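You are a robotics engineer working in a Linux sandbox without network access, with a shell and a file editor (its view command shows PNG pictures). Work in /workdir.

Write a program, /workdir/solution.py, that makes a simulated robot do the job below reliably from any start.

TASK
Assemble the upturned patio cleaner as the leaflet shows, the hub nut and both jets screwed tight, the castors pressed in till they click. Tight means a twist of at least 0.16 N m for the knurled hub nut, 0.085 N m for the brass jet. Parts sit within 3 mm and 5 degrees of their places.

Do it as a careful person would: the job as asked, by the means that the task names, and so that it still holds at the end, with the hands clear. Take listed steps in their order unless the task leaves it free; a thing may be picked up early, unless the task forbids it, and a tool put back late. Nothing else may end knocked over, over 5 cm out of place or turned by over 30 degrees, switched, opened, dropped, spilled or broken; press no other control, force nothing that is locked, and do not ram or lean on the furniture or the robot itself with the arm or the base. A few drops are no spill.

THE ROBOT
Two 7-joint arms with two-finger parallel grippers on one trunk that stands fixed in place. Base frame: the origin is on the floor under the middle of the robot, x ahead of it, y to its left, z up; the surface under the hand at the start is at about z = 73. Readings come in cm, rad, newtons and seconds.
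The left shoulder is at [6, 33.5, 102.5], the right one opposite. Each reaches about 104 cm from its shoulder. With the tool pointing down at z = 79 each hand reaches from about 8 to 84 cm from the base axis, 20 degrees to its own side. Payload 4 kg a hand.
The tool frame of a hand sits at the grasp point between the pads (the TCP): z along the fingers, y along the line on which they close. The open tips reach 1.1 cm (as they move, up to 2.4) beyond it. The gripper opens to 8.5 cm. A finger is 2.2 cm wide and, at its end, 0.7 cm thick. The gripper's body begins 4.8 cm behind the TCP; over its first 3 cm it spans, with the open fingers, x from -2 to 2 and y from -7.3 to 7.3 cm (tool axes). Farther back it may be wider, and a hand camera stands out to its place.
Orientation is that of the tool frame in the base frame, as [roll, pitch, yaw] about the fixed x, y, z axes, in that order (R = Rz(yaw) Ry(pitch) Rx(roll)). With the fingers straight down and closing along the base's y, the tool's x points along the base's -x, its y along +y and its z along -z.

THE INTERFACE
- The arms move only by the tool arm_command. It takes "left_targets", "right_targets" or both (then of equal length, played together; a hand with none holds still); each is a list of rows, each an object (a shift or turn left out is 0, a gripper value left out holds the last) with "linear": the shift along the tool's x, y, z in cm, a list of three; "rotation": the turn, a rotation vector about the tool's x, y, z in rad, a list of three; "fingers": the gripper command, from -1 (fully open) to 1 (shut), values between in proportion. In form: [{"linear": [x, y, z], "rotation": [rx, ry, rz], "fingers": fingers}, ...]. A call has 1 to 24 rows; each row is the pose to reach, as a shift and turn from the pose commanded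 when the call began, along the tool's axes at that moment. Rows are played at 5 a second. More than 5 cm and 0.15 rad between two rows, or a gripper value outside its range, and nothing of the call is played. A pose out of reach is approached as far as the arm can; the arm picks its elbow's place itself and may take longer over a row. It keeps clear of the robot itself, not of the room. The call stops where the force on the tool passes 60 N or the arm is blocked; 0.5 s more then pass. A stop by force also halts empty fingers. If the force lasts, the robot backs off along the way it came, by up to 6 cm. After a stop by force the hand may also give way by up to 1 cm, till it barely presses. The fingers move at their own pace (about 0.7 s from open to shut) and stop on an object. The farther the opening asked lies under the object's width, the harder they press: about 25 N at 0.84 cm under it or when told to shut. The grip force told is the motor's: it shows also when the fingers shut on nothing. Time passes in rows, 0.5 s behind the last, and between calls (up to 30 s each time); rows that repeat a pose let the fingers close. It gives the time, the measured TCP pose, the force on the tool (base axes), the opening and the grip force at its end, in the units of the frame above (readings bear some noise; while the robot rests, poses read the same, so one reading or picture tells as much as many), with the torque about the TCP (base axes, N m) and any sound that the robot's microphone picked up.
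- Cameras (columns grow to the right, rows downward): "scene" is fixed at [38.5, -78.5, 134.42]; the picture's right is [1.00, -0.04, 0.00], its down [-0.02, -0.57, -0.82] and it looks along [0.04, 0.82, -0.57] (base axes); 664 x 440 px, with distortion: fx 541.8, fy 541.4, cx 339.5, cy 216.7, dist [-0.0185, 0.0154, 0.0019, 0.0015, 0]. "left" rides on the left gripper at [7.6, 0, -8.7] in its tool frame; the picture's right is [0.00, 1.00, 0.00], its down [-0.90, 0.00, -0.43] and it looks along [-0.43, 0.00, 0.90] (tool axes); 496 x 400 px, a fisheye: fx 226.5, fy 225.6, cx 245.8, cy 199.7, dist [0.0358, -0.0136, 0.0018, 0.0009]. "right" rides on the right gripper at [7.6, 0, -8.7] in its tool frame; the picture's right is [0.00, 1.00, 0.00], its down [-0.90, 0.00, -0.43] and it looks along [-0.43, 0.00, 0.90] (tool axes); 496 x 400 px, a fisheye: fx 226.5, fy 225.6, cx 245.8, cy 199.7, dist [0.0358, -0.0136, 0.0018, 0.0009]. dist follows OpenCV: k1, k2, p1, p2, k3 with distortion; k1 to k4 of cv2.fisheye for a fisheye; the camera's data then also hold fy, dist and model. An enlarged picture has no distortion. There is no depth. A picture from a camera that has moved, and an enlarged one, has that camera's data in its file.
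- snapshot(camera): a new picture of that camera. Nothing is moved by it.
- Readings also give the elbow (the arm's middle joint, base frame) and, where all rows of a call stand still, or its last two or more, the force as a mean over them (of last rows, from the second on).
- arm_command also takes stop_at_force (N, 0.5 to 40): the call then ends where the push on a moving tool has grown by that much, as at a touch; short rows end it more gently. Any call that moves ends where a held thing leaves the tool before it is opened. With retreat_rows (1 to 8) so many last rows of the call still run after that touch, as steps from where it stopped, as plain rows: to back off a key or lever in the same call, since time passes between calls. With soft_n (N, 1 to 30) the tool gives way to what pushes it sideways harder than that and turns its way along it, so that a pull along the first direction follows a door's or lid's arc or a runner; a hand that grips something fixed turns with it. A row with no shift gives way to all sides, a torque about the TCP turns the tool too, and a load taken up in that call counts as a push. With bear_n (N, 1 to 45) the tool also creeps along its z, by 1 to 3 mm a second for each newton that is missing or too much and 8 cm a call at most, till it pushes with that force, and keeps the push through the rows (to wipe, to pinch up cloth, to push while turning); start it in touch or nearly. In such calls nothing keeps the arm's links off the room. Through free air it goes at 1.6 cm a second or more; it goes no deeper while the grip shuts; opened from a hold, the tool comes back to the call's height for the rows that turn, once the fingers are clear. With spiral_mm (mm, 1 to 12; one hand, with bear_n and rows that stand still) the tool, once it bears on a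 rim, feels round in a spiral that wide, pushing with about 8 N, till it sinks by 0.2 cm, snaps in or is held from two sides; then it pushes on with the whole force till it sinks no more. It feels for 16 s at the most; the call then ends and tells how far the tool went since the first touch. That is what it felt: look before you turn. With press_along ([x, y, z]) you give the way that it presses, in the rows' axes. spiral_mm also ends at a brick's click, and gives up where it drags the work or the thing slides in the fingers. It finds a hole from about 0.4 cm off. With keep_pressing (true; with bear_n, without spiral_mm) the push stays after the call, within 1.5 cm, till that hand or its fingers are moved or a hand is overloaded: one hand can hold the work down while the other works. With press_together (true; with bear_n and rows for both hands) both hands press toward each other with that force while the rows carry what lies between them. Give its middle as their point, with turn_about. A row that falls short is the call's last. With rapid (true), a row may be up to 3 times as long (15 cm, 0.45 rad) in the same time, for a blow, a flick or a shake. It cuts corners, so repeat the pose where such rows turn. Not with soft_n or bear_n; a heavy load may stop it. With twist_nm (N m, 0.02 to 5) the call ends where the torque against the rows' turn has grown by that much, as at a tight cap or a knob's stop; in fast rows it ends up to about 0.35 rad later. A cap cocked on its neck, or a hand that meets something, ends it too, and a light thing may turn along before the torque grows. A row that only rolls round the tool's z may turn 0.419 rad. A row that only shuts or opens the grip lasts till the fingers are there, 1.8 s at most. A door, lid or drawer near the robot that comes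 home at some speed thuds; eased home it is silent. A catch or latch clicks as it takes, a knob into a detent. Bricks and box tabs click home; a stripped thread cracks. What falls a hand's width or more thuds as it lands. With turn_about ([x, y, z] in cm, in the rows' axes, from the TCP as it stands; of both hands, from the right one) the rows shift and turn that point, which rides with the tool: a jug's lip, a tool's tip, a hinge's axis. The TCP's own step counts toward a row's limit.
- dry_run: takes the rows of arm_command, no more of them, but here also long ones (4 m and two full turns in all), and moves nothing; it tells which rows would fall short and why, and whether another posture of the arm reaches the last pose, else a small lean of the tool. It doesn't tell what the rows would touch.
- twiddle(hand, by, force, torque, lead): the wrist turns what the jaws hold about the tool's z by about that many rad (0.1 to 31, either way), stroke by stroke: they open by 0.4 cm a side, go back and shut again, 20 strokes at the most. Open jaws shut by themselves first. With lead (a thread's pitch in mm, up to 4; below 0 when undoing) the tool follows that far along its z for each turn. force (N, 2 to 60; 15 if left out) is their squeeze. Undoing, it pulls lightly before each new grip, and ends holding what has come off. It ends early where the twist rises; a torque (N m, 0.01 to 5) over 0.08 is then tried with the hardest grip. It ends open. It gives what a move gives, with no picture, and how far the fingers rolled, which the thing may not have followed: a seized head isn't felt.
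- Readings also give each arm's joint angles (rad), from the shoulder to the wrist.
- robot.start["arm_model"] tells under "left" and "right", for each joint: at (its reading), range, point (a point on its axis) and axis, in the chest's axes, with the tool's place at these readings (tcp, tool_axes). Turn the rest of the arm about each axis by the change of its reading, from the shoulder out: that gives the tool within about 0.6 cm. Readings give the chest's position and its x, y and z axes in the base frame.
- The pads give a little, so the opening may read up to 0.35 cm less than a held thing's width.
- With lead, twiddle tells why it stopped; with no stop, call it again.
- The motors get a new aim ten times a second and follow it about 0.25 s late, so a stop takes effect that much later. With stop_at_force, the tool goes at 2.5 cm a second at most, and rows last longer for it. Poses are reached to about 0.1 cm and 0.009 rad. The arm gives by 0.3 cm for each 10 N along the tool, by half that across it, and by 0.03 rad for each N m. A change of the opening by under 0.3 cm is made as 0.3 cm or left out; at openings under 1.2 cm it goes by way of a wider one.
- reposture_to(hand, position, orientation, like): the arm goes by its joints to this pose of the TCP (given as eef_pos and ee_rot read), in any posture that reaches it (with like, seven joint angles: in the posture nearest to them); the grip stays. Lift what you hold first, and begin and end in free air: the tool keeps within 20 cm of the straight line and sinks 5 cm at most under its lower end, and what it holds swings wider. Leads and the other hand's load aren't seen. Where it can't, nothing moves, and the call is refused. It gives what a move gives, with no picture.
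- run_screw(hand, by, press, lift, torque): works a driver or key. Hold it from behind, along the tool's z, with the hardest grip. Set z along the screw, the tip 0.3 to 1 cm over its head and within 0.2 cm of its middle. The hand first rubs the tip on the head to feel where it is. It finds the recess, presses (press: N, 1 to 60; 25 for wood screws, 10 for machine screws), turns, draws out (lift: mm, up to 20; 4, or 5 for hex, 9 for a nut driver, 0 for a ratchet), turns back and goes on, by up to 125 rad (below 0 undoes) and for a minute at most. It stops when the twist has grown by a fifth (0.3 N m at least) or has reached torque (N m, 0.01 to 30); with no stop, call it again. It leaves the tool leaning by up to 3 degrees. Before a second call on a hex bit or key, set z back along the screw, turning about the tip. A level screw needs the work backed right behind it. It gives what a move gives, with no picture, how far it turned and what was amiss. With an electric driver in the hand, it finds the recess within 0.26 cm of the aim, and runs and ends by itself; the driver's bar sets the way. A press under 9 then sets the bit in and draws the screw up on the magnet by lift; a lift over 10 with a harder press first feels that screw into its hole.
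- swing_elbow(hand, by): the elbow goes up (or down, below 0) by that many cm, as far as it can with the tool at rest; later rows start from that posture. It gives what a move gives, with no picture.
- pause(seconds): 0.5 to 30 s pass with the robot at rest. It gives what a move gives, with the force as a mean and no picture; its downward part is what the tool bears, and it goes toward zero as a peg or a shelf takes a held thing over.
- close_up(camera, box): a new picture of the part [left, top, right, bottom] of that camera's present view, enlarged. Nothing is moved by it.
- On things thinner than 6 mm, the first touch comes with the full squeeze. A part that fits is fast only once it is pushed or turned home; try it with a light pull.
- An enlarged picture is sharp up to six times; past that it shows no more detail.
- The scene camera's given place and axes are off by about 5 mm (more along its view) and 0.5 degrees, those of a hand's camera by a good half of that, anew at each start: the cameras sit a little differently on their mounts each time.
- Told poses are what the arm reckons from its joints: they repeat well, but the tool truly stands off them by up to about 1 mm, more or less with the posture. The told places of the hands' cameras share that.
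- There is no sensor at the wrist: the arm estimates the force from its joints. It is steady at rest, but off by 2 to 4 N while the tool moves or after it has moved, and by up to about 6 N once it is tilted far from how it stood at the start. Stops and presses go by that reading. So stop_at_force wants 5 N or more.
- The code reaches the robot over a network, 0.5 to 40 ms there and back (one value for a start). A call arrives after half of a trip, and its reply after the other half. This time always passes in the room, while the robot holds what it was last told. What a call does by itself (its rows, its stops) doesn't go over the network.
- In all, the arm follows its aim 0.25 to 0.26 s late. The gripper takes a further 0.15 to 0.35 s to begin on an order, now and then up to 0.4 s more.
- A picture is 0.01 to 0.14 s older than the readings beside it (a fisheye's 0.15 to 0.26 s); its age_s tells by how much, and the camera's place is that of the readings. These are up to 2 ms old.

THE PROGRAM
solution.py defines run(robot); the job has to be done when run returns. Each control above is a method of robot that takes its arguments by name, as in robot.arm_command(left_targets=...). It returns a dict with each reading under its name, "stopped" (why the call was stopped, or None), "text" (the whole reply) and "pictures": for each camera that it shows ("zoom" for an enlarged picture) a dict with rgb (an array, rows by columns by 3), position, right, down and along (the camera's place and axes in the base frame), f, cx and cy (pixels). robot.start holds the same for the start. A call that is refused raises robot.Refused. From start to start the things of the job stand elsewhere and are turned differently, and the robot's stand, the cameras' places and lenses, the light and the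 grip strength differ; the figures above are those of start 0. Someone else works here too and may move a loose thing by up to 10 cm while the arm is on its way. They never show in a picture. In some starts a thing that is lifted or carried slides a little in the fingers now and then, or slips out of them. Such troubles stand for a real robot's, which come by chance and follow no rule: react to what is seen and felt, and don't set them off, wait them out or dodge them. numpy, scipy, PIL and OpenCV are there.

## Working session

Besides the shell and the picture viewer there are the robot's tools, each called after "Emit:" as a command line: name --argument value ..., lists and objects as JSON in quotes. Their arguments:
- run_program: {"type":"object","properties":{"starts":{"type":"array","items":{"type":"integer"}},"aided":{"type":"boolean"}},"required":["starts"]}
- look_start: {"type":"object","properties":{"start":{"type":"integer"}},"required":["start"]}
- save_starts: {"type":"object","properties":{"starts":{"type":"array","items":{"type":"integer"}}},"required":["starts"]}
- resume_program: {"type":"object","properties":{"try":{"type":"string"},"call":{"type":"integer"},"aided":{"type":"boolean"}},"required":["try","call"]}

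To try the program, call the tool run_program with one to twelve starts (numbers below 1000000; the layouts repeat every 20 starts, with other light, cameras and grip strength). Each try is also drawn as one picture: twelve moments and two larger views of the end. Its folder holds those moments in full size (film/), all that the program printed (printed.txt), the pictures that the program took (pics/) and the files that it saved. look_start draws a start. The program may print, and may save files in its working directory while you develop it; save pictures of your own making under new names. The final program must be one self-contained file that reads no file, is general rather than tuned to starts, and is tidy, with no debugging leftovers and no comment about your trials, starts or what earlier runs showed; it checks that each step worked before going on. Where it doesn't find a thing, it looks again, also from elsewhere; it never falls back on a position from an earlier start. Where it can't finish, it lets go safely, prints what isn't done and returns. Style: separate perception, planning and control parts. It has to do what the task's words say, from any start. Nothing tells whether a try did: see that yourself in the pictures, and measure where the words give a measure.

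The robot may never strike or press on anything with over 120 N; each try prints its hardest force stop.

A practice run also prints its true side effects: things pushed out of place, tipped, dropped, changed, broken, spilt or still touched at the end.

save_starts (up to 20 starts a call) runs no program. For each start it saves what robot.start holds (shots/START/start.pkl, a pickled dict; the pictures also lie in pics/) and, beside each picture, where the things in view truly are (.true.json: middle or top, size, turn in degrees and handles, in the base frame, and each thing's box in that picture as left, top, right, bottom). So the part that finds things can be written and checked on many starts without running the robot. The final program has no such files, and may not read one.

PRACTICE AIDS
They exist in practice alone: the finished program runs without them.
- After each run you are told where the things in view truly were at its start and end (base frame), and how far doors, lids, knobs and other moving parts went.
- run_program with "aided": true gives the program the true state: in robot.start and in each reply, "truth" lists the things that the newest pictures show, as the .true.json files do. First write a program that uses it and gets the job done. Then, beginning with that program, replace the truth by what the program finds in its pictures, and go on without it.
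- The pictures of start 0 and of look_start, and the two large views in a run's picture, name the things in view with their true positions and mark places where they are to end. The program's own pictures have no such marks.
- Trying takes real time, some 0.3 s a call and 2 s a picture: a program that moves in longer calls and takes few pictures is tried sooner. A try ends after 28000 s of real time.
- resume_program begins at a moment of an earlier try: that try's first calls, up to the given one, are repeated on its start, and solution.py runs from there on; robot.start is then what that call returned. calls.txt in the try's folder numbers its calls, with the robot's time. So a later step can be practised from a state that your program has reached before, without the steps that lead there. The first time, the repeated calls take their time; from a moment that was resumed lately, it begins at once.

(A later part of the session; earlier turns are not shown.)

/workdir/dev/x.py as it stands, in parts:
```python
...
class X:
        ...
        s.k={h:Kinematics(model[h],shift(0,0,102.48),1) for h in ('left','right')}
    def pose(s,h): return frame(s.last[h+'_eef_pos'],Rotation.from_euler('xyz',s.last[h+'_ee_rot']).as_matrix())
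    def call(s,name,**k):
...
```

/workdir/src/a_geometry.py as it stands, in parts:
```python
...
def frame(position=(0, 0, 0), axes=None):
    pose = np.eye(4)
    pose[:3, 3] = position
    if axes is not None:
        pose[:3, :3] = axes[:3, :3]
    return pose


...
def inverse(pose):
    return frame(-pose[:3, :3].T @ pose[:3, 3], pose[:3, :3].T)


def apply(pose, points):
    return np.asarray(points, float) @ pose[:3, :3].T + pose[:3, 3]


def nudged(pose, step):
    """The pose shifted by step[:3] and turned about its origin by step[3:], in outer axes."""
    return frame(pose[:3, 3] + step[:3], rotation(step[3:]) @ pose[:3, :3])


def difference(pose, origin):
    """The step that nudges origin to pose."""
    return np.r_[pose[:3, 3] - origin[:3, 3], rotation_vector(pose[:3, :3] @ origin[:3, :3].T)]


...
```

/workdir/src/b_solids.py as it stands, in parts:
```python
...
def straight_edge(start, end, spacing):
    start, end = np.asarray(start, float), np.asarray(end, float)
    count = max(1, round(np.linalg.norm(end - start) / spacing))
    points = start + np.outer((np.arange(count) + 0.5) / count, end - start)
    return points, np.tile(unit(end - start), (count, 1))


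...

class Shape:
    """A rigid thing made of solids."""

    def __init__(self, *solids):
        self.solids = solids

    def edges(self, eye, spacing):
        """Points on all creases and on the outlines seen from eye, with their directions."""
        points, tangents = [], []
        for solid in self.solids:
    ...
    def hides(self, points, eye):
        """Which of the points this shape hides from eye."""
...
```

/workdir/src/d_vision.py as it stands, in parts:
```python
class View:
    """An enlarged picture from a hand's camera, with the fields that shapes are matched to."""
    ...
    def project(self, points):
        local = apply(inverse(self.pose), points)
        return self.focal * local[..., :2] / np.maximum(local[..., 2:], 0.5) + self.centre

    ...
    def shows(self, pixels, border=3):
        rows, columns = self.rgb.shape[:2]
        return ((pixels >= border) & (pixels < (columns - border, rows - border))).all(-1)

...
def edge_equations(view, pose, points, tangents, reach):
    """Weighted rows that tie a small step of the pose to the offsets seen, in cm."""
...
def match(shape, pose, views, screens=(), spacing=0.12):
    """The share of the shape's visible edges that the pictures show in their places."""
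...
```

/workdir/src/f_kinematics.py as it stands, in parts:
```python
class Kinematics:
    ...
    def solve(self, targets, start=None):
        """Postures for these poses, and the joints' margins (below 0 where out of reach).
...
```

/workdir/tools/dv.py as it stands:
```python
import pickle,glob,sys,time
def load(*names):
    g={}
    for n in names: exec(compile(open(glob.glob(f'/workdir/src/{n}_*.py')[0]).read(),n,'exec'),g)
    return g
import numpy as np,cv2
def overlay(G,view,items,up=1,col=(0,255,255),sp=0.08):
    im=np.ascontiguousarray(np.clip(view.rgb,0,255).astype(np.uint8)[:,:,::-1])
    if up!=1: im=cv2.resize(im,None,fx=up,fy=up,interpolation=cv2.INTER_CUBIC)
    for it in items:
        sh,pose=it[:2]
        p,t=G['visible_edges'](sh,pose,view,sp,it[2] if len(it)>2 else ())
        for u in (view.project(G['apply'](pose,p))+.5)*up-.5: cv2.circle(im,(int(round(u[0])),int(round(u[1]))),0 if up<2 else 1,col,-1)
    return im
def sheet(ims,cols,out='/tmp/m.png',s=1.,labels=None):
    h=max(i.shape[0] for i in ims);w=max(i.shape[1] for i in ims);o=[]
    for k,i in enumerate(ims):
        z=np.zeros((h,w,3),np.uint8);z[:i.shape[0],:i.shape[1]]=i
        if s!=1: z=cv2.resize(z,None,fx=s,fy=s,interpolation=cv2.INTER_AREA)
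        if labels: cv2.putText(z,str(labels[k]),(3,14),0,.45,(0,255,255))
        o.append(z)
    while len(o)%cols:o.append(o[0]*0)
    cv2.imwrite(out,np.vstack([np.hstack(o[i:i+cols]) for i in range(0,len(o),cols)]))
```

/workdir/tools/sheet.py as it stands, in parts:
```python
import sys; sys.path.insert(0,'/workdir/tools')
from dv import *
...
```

View /tmp/m.png

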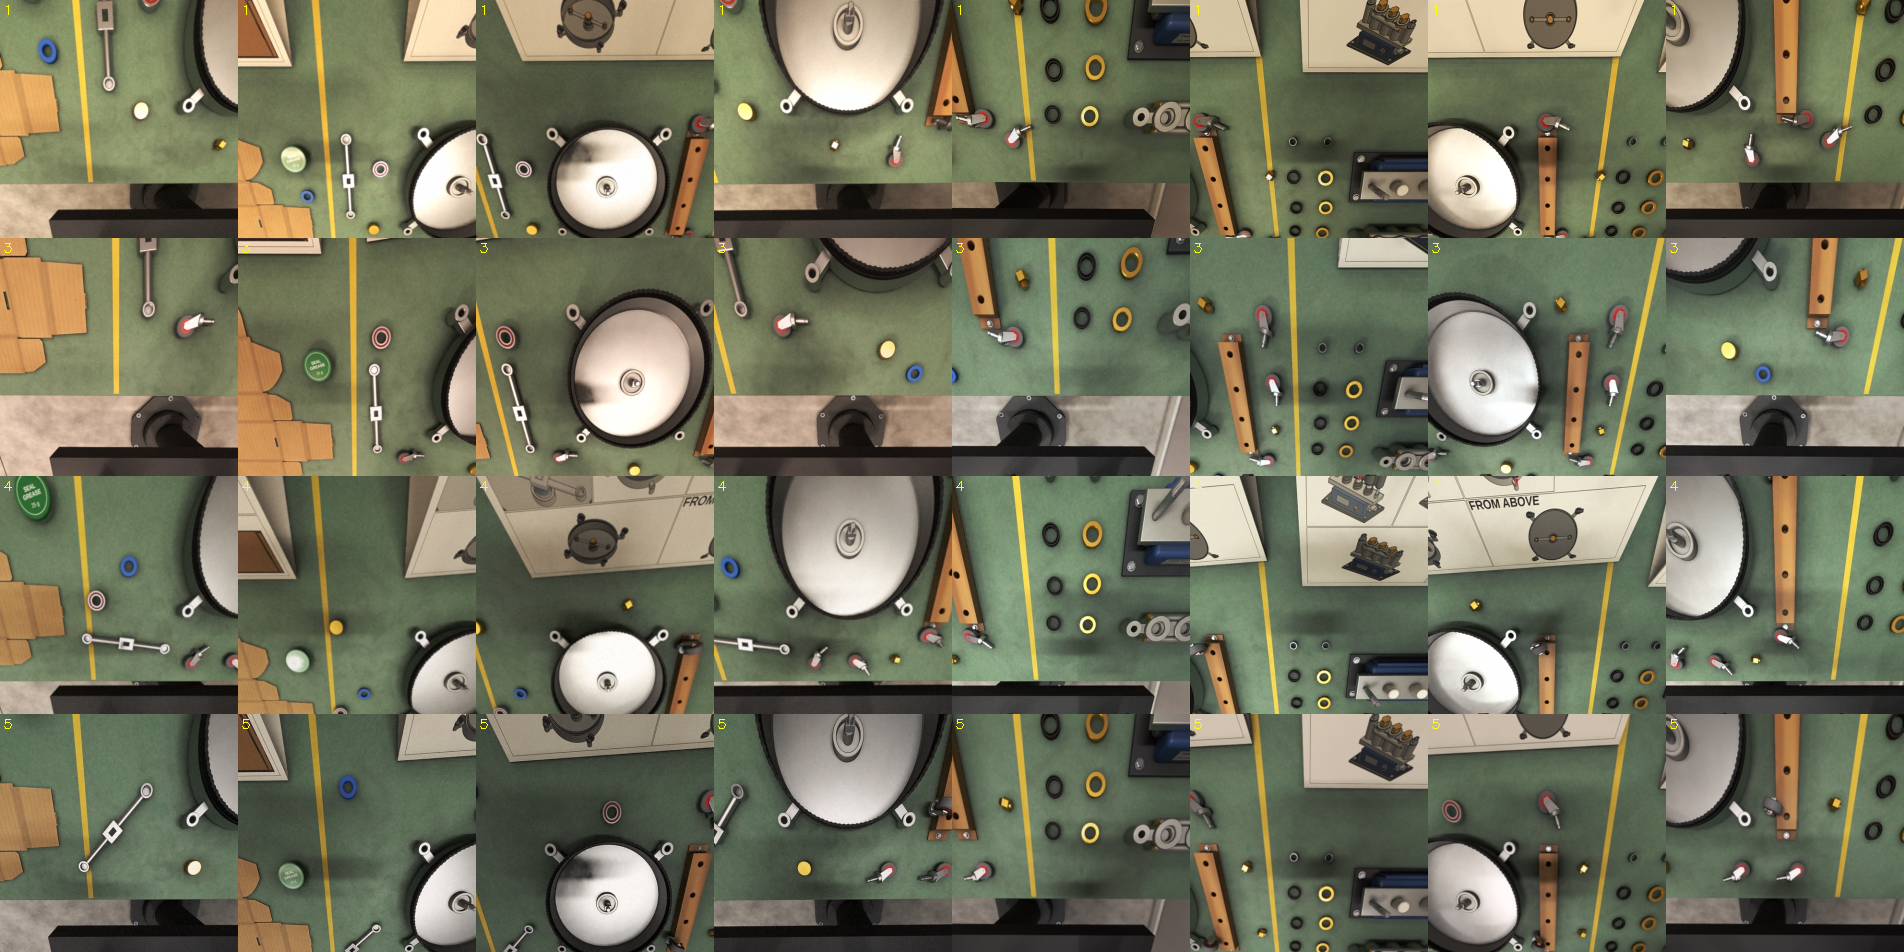

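View /tmp/n.png

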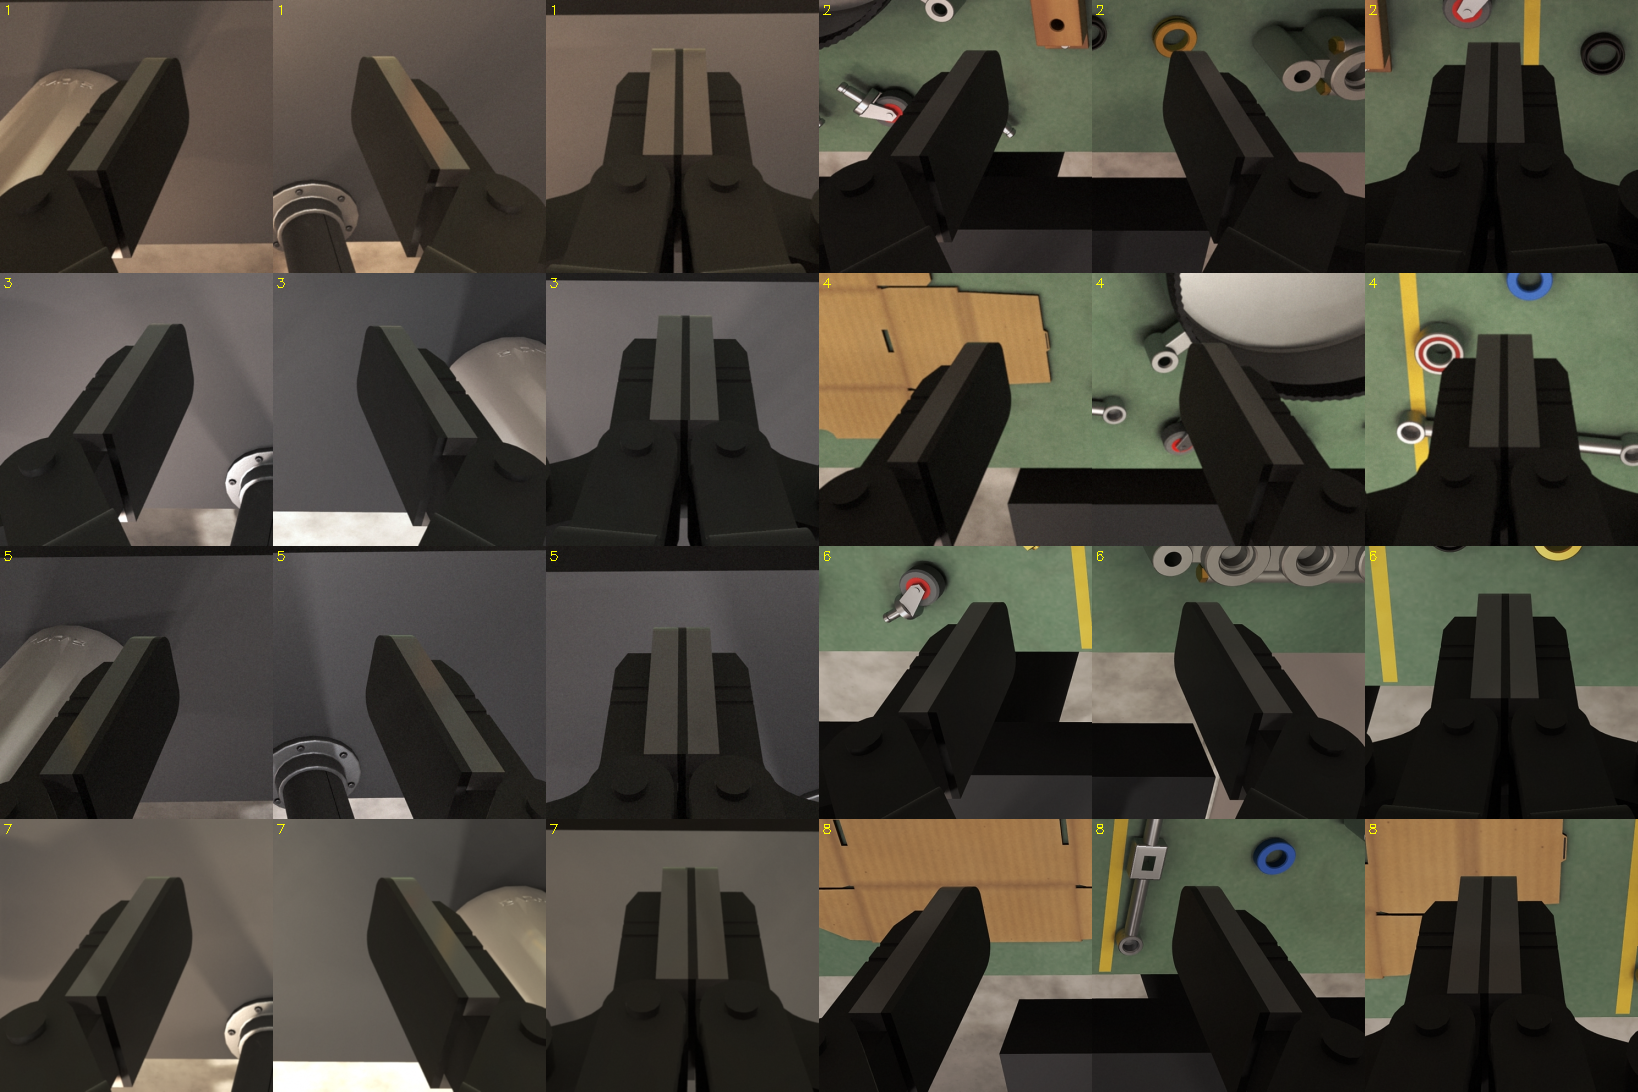

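```bash
cd /workdir && python3 - <<'EOF'
import sys; sys.path.insert(0,'tools')
from dv import *; from logs import log
L=[l for l in log(1) if l['tag'] in('open','shut')][3:6]
print([(l['pic']['f'],l['pic']['cx'],l['pic']['cy'],l['last']['left_finger_gap']) for l in L], L[0]['pic'].keys())
print([ (l['pic']['f'],l['pic']['cx'],l['pic']['cy'],l['pic']['along']) for l in log(1) if l['tag']=='survey'][:2])
print([[l['last'][l['hand']+'_finger_gap'] for l in log(s) if l['tag'] in('open','shut')][1::3] for s in range(1,11)])
ims=[cv2.resize((255*(l['pic']['rgb'][:,:,::-1]/255.)**.6).astype(np.uint8),None,fx=1.3,fy=1.3,interpolation=cv2.INTER_CUBIC) for l in L]
sheet(ims,3)
EOF
```

```text
[(935.9, 662.0, -27.9, 8.52), (941.8, -160.6, -28.9, 8.52), (1108.8, 252.2, -6.4, 0.0)] dict_keys(['position', 'right', 'down', 'along', 'f', 'cx', 'cy', 'age_s', 'rgb'])
[(332.0, 248.7, 448.7, array([-4.293e-01, -4.000e-04, -9.032e-01])), (332.0, 248.7, 448.7, array([-0.4315,  0.0011, -0.9021]))]
[[8.52, 8.52, 8.52, 8.52], [8.53, 8.53, 8.53, 8.48], [8.51, 8.51, 8.51, 8.51], [8.53, 8.53, 8.53, 8.53], [8.51, 8.51, 8.51, 8.47], [8.51, 8.51, 8.51, 8.51], [8.53, 8.48, 8.53, 8.53], [8.5, 8.5, 8.5, 8.5], [8.51, 8.51, 8.51, 8.51], [8.51, 8.51, 8.51, 8.48]]
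```

View /tmp/m.png

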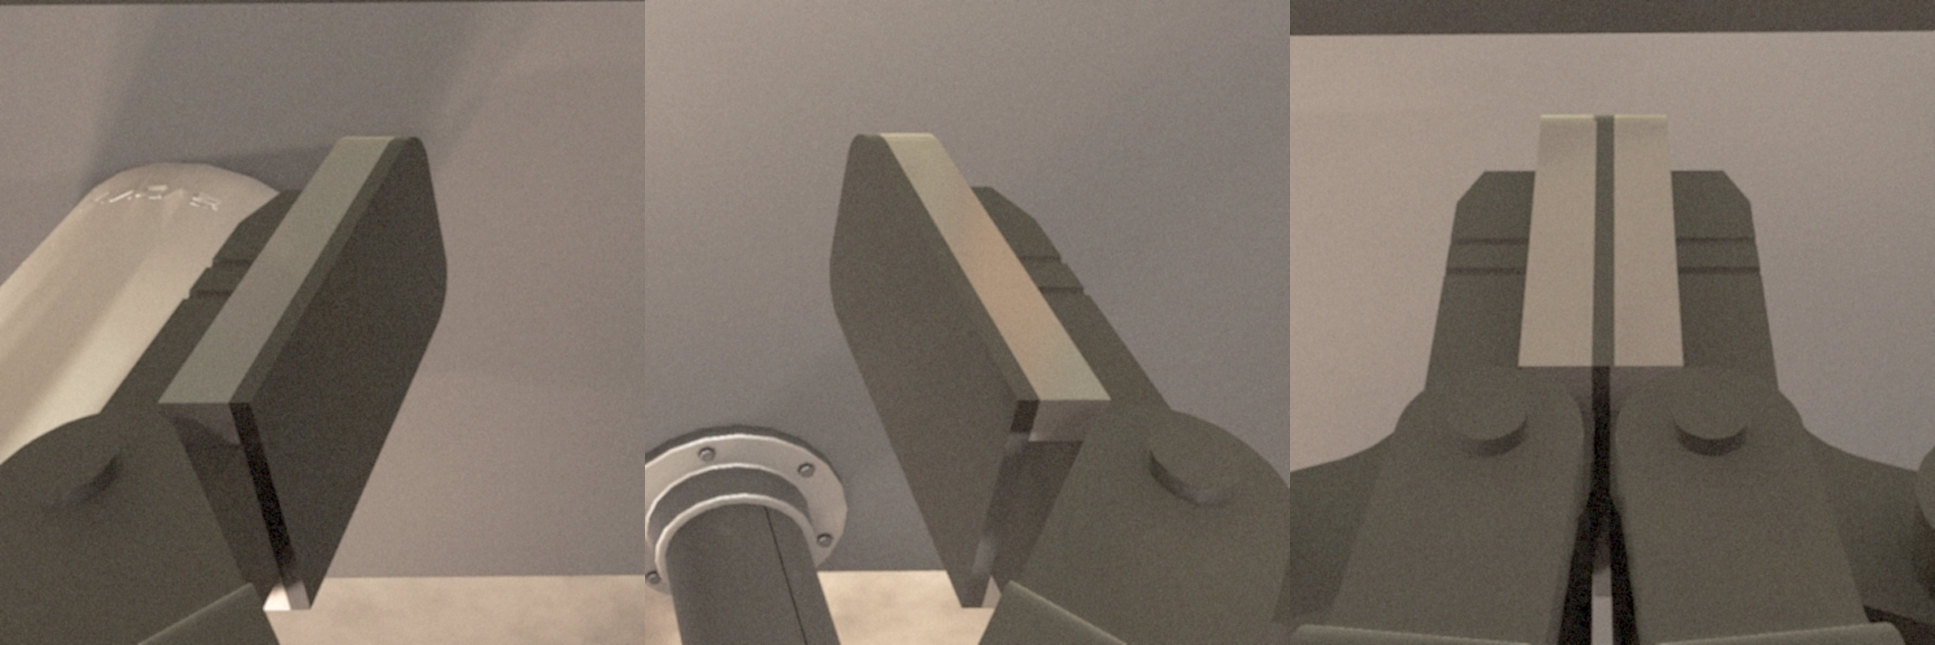

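```bash
cd /workdir && python3 - <<'EOF'
s=open('src/b_solids.py').read()
s=s.replace('''class Shape:
''','''class Strokes:
    """Straight lines that are seen but hide nothing."""

    def __init__(self, lines):
        self.lines = np.array(lines, float)
        self.place = np.eye(4)
        self.bounds = np.zeros((2, 3))

    def edges(self, eye, spacing):
        for start, end in self.lines:
            yield straight_edge(start, end, spacing)


class Shape:
''')
open('src/b_solids.py','w').write(s)
EOF
cat > dev/bundle.py <<'EOF'
import sys; sys.path.insert(0,'/workdir/tools')
from dv import *; from logs import log
G=load('a','b','d'); globals().update({k:v for k,v in G.items() if not k.startswith('__')})
def toolpose(l):
    h=l['hand']; return frame(l['last'][h+'_eef_pos'],Rotation.from_euler('xyz',l['last'][h+'_ee_rot']).as_matrix())
def bundle(obs,par,free,poses,mounts,reaches,sp=.12,psig=.15):
    """obs: (build,view,posekey,mountkey); poses/mounts: key->dict(now,anchor,sig)"""
    par=dict(par); par0=dict(par); nf=len(free)
    var=[v for v in list(poses.values())+list(mounts.values())]
    for i,v in enumerate(var): v['o']=nf+6*i
    n=nf+6*len(var)
    for reach in reaches:
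        vis=None
        for it in range(4):
            cache={}; A=np.zeros((n,n)); b=np.zeros(n); vis2=[]
            for oi,(build,v,pk,mk) in enumerate(obs):
                if build not in cache: cache[build]=[build(par)]+[build({**par,k:par[k]+1e-4}) for k in free]
                sh,*shs=cache[build]; pose=poses[pk]['now']; v.pose=v.told@mounts[mk]['now']
                eye=apply(inverse(pose),v.eye); P,T=sh.edges(eye,sp)
                if vis is not None and len(vis[oi])==len(P): k=vis[oi]
                else:
                    k=v.shows(v.project(apply(pose,P)))
                    for o,pl in [(sh,pose),*v.screens]:
                        if k.any(): k[k]&=~o.hides(apply(inverse(pl)@pose,P[k]),apply(inverse(pl),v.eye))
                vis2.append(k)
                if k.sum()<3: continue
                rows,off=edge_equations(v,pose,P[k],T[k],reach)
                R=np.zeros((len(off),nf+12)); R[:,nf:nf+6]=rows
                for j,s2 in enumerate(shs):
                    P2=s2.edges(eye,sp)[0]
                    if len(P2)==len(P): R[:,j]=(((P2-P)[k]/1e-4@pose[:3,:3].T)*rows[:,:3]).sum(1)
                Rt=v.told[:3,:3]
                R[:,nf+6:nf+9]=-rows[:,:3]@Rt; R[:,nf+9:]=-(rows[:,3:]+np.cross(pose[:3,3]-v.eye,rows[:,:3]))@Rt
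                idx=np.r_[np.arange(nf),poses[pk]['o']+np.arange(6),mounts[mk]['o']+np.arange(6)].astype(int)
                w=1/(4*reach)**2; A[np.ix_(idx,idx)]+=w*R.T@R; b[idx]+=w*R.T@off
            vis=vis2
            sig=np.concatenate([[psig]*nf]+[v['sig'] for v in var])
            cur=np.concatenate([[par[k]-par0[k] for k in free]]+[difference(v['now'],v['anchor']) for v in var])
            d=np.linalg.solve(A+np.diag(1/sig**2),b-cur/sig**2)*1.2
            for j,k in enumerate(free): par[k]+=d[j]
            for v in var: v['now']=nudged(v['now'],d[v['o']:v['o']+6])
    for build,v,pk,mk in obs: v.pose=v.told@mounts[mk]['now']
    return par
def var(p,sig,now=None): return dict(now=p if now is None else now,anchor=p,sig=np.array(sig,float))
EOF
cat > /tmp/f.py <<'EOF'
exec(open('/workdir/dev/bundle.py').read())
def fing(p,op):
    y0=p['yo'] if op else 0; t=p['zo'] if op else p['zs']; a=p['a']; L=[]
    for s in(-1,1):
        for y in ([0] if op else [])+[p['t1'],p['t2']]: L.append(((a,s*(y0+y),t-p['L']),(a,s*(y0+y),t-.7)))
        L.append(((a,s*y0,t-p['L']),(a,s*(y0+p['t2']),t-p['L'])))
        L.append(((1.,s*y0,t-p['sz']),(1.,s*(y0+p['t2']),t-p['sz'])))
        if op:
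            L.append(((-.5,s*y0,t),(.5,s*y0,t))); L.append(((-p['a2'],s*y0,t-3.6),(-p['a2'],s*y0,t-.7)))
        else:
            L.append(((.65,s*.85,t-p['bz']),(.65,s*1.35,t-p['bz']))); L.append(((.65,s*p['by'],t-1.7),(.65,s*p['by'],t-3.6)))
    return Shape(Strokes(L))
fo=lambda p:fing(p,1); fs=lambda p:fing(p,0)
par=dict(yo=4.26,zo=1.1,zs=2.38,a=1.1,a2=1.1,L=3.75,t1=.11,t2=.75,sz=.27,bz=.95,by=1.6)
if __name__=='__main__':
  obs=[];poses={};mounts={}
  for s in range(1,11):
    for i,l in enumerate(log(s)):
        if l['tag'] in('open','shut'):
            poses[s,i]=var(toolpose(l),[1e-5]*6); mounts.setdefault((s,l['hand']),var(np.eye(4),[.3,.3,.5,.005,.005,.005]))
            obs.append((fo if l['tag']=='open' else fs,View(l['pic']),(s,i),(s,l['hand'])))
  bundle(obs,par,[],poses,mounts,[.4,.25,.12])
  par=bundle(obs,par,['zo','a2','t1','t2','sz','bz','by','L'],poses,mounts,[.08,.04,.02])
  print({k:round(v,3) for k,v in par.items()})
  np.set_printoptions(suppress=True,precision=4,linewidth=150)
  M=np.array([difference(m['now'],np.eye(4)) for m in mounts.values()]); print(M); print(M.mean(0),M.std(0))
  print([round(np.mean([match(b(par),poses[pk]['now'],[v]) for b,v,pk,mk in obs if mk==k]),2) for k in mounts])
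  pickle.dump((par,{k:m['now'] for k,m in mounts.items()}),open('/tmp/mounts.pkl','wb'))
  sheet([overlay(G,v,[(b(par),poses[pk]['now'])]) for b,v,pk,mk in obs[3:6]+obs[48:51]],3)
EOF
time python3 /tmp/f.py
```

```text
{'yo': 4.26, 'zo': np.float64(1.109), 'zs': 2.38, 'a': 1.1, 'a2': np.float64(1.253), 'L': np.float64(3.888), 't1': np.float64(0.058), 't2': np.float64(0.546), 'sz': np.float64(0.427), 'bz': np.float64(0.784), 'by': np.float64(1.524)}
[[ 0.0873  0.3427 -0.3752 -0.001   0.0026  0.0019]
 [ 0.0904  0.4395  0.1649 -0.001   0.0004 -0.0004]
 [-0.0643  0.4835 -0.1549 -0.0035 -0.0019  0.0016]
 [ 0.2293  0.4352 -0.6874 -0.0013  0.0013 -0.0012]
 [-0.2667  0.3267  0.3754 -0.0014 -0.0009 -0.0038]
 [ 0.1024  0.4325 -0.3164 -0.0014 -0.0016 -0.0043]
 [ 0.0193  0.0541 -0.2296 -0.0018 -0.0029  0.0001]
 [ 0.0827  0.3352 -0.2655 -0.0001  0.001   0.0006]
 [ 0.0346 -0.2139  0.4226  0.0017  0.0022  0.0026]
 [-0.0186 -0.0378  0.0804 -0.0005 -0.0015 -0.0003]
 [ 0.0099 -0.0013  0.878   0.0002 -0.0008  0.0005]
 [-0.0427  0.3615 -0.4677 -0.0026 -0.0002 -0.0006]
 [ 0.157  -0.2452  0.3504  0.0013  0.0012 -0.0024]
 [-0.1585  0.3083  0.0997 -0.002  -0.0007 -0.0001]
 [ 0.2651  0.2129  0.2698 -0.0016  0.0027  0.0014]
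 [ 0.159  -0.3436  0.3901 -0.0001  0.003  -0.0013]
 [ 0.0897  0.362   0.4583 -0.0012  0.0027 -0.0035]
 [-0.0473  0.3172 -0.1241 -0.0003  0.0015  0.0015]
 [ 0.2286  0.2816  0.246  -0.001   0.0024 -0.0001]
 [ 0.3771  0.1982  0.0087  0.0013  0.0036 -0.0008]]
[ 0.0667  0.2025  0.0562 -0.0008  0.0007 -0.0004] [0.1459 0.2418 0.3731 0.0013 0.0019 0.0019]
[np.float64(0.76), np.float64(0.76), np.float64(0.75), np.float64(0.71), np.float64(0.71), np.float64(0.55), np.float64(0.74), np.float64(0.7), np.float64(0.7), np.float64(0.74), np.float64(0.71), np.float64(0.75), np.float64(0.7), np.float64(0.72), np.float64(0.74), np.float64(0.69), np.float64(0.72), np.float64(0.71), np.float64(0.71), np.float64(0.73)]
real	0m15.784s
user	0m13.748s
sys	0m2.214s
```

View /tmp/m.png

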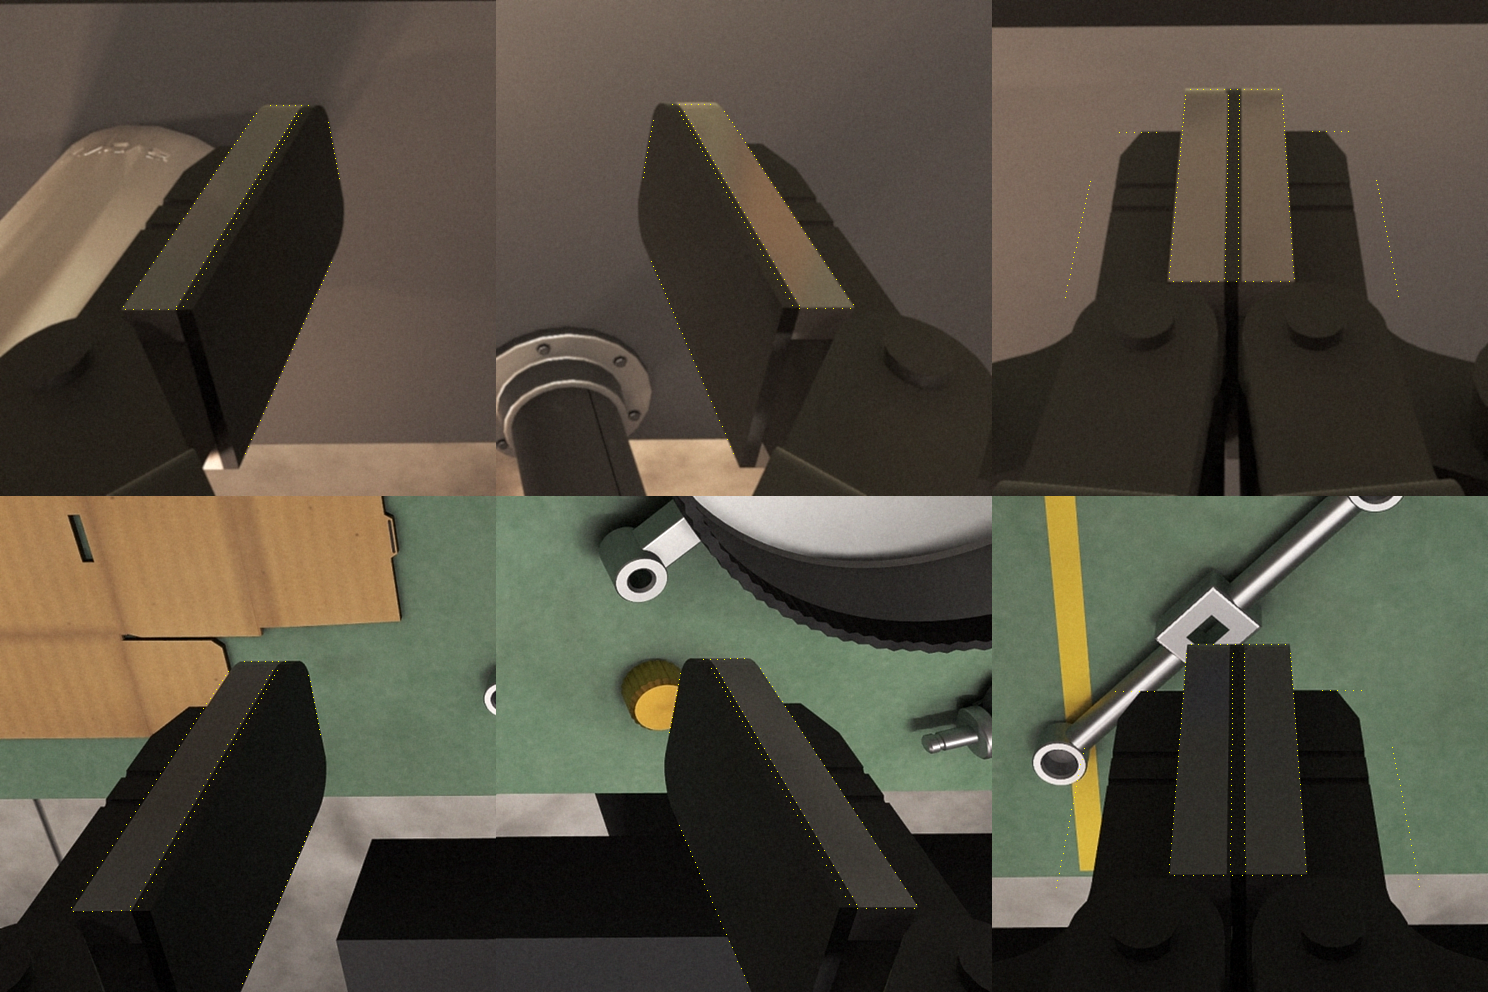

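```bash
cd /workdir && cat /tmp/f3.py | head -60
```

```text
exec(open('/workdir/dev/measure.py').read())
pose,mounts=pickle.load(open('/tmp/cal.pkl','rb'))
s=open('/tmp/f.py').read(); exec(s[s.index('def build'):s.index('par=dict')]); deckb=build
dp={'cr': 2.2, 'fz': 0.4, 'ct': 1.8, 'ci': 1.62, 'cc': 0.1, 'cf': 1.2, 'sr': 0.733, 'sz': 3.3, 'kx': 0.585, 'ky': 0.38, 'kz': 4.44, 'tr': 0.385, 'tz': 5.6, 'R': 14.0, 'lr': 1.0, 'lb': 0.62, 'lt': 3.0, 'lh': 0.425, 'lc': 0.12, 'aw': 0.68, 'at': 2.38}
RIM=Shape(Lathe([(10.8,0),(10.8,4.5),(11.2,4.5),(11.2,5.8),(10.6,5.8),(10.6,0)]))
pose,mounts=pickle.load(open('/tmp/cal2.pkl','rb'))
gr=groups(('hub','lug'))
pose,dp,J=fitall(deckb,dp,[],pose,gr,mounts,[.1,.06,.04],(1,1,.2,1e-4,1e-4,.1),screens=[(RIM,pose)])
pose,dp,J=fitall(deckb,dp,['fz','ct','cf','sz','kz','tz','lb','at','cr','lr','kx','ky','tr','sr'],pose,gr,mounts,[.03,.02,.015],(1,1,.2,1e-4,1e-4,.1),screens=[(RIM,pose)])
print(pose[:3,3],{k:round(float(v),3) for k,v in dp.items()},J.round(3),[difference(m,np.eye(4)).round(4) for m in mounts.values()]); pickle.dump((pose,mounts),open('/tmp/cal3.pkl','wb'))
ims=[]
def go(name,build,par,p0,gr,sig,show=(0,1),pre=[.2,.12,.08],**k):
    h=gr[0][0]; mm={h:mounts[h]}
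    p,par,J=fitall(build,par,[],p0,gr,mm,pre,sig,fit_mount=False,**k)
    p,par,J=fitall(build,par,list(par),p,gr,mm,[.08,.05,.03,.02,.015],sig,fit_mount=False,**k)
    print(name,p[:3,3].round(3),np.degrees(Rotation.from_matrix(p[:3,:3]).as_euler('xyz')).round(1),{k:round(float(v),3) for k,v in par.items()},abs(J).max().round(3))
    vs=[v for g in gr for v in g[1]]
    for i in show: ims.append(overlay(G,vs[i],[(build(par),p)]))
S=(1,1,.02,1e-4,1e-4,.1)
def rim(p):
    g=type('g',(),p)
    return Shape(Lathe([(0,0),(g.wo,0),(g.wo,g.bz),(g.bo,g.bz),(g.bo,g.top),(g.bi,g.top),(g.bi,g.wz),(g.wi,g.wz),(g.wi,g.f2),(g.f1,.3),(0,.3)]))

def brg(p):
    g=type('g',(),p)
    return Shape(Lathe([(g.ri,0),(g.ro,0),(g.ro,g.h-g.c),(g.ro-g.c,g.h),(g.ri+g.c2,g.h),(g.ri,g.h-g.c2)],marks=[(g.a,g.h),(g.b,g.h)]))
go('bearing',brg,dict(ri=.77,ro=1.6,h=1.3,c=.07,c2=.07,a=1.05,b=1.35),shift(60.4,9.1,73),groups(('bearing',)),S,(1,))
def col(p):
    g=type('g',(),p)
    return Shape(Lathe([(g.ri,0),(g.ro,0),(g.ro,g.h-g.c),(g.ro-g.c,g.h),(g.ri+g.c2,g.h),(g.ri,g.h-g.c2)]))
go('collar',col,dict(ri=.77,ro=1.4,h=.8,c=.05,c2=.08),shift(34.2,20.9,73),groups(('collar',)),S,(1,))
def nut(p):
    g=type('g',(),p)
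    return Shape(Lathe([(0,0),(g.ro,0),(g.ro,g.h-g.c),(g.rt,g.h),(0,g.h)]))
go('nut',nut,dict(ro=1.38,h=1.5,c=.15,rt=1.22),shift(38.1,27.4,73),groups(('nut',)),S,(1,))
def bar(p):
    g=type('g',(),p)
    S=[Prism(rectangle(g.bx,g.by),0,g.h,hole=rectangle(g.kx,g.ky))]
    for s in (0,math.pi):
        S.append(Lathe([(0,0),(g.r,0),(g.r,g.h2-.05),(g.r-.05,g.h2),(g.hr+g.c,g.h2),(g.hr,g.h2-g.c),(g.hr,g.hb),(0,g.hb)],turn(z=s)@shift(g.L)))
        S.append(Lathe([(0,1.3),(g.tr,1.3),(g.tr,g.L-.8),(0,g.L-.8)],turn(z=s)@shift(z=g.tz)@turn(y=math.pi/2)))
    return Shape(*S)
go('bar',bar,dict(bx=1.45,by=1.2,h=1.2,kx=.63,ky=.43,r=.97,h2=1.2,hr=.55,c=.1,hb=.3,L=7.8,tr=.5,tz=.6),shift(47,21.4,73)@turn(z=-.035),[(h,v[1:]) for h,v in groups(('bar',))],S,(3,4,0))
def jet(p):
    g=type('g',(),p)
    return Shape(Lathe([(0,0),(g.r-.1,0),(g.r,.1),(g.r,g.a),(0,g.a)]),Prism(ring(g.R,6),g.a,g.b),Lathe([(0,g.b),(g.n,g.b),(g.n,g.t),(0,g.t)]))
def lying(c,yaw,z0,side=1): return shift(*c)@turn(z=yaw)@turn(x=side*math.pi/2)@shift(z=-z0)
jg=groups(('jet',))
go('jet',jet,dict(r=.5,a=.7,R=.92,b=1.75,n=.45,t=2.0),lying((60.4,-10.55,73.8),math.radians(171),1.0),jg,(1,1,.02,.01,.01,.2),(0,3))
def castor(p):
    g=type('g',(),p)
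    W=shift(g.wx,0,g.wz)@turn(x=math.pi/2)
    fork=[(g.f0,g.cz),(g.f1,g.cz),(g.f2x,g.f2z),(g.f3x,g.f3z),(g.f4x,g.f4z)]
    return Shape(Lathe([(0,0),(g.r-.1,0),(g.r,.1),(g.r,g.sz),(g.cr,g.sz),(g.cr,g.cz),(0,g.cz)],marks=[(g.r,g.m1),(g.r,g.m2)]),
      Lathe([(0,-g.ww),(g.wr-g.wc,-g.ww),(g.wr,-g.ww+g.wd),(g.wr,g.ww-g.wd),(g.wr-g.wc,g.ww),(0,g.ww)],W,marks=[(g.hr,g.ww),(g.hr,-g.ww)]),
      Prism(fork,g.p0,g.p1,turn(x=math.pi/2)),Prism(fork,-g.p1,-g.p0,turn(x=math.pi/2)))
cp=dict(r=.4,sz=2.0,cr=1.1,cz=2.6,m1=.45,m2=.6,wx=-.8,wz=4.3,wr=1.5,ww=.65,wc=.13,wd=.15,hr=.92,p0=.75,p1=.9,f0=-.8,f1=.8,f2x=-.3,f2z=4.5,f3x=-.85,f3z=4.85,f4x=-1.35,f4z=4.3)
cp.update(wx=-.8,f0=-.9,f1=.7,f2x=-.25,f2z=4.55,f3x=-.85,f3z=4.85,f4x=-1.35,f4z=4.3)
for tag,c,yw in ('castor2',(42.2,-25.95,74.0),144),('castor',(30.7,-19.55,74.0),-117):
    go(tag,castor,cp,lying(c,math.radians(yw),2.9)@turn(z=math.pi)@shift(.6),groups((tag,)),(1,1,.1,.05,.05,.2),(0,1,2,3),[.3,.2,.15,.1,.08])
```

```bash
cd /workdir && python3 - <<'EOF'
import sys; sys.path.insert(0,'tools')
from dv import *; from logs import log
ims=[];lab=[]
for s in (1,3,4,7):
    for l in log(s):
        if l['tag'].startswith('near'): ims.append(l['pic']['rgb'][:,:,::-1]); lab.append(s)
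sheet(ims,10,s=.39,labels=lab)
EOF
```

```text
(no output)
```

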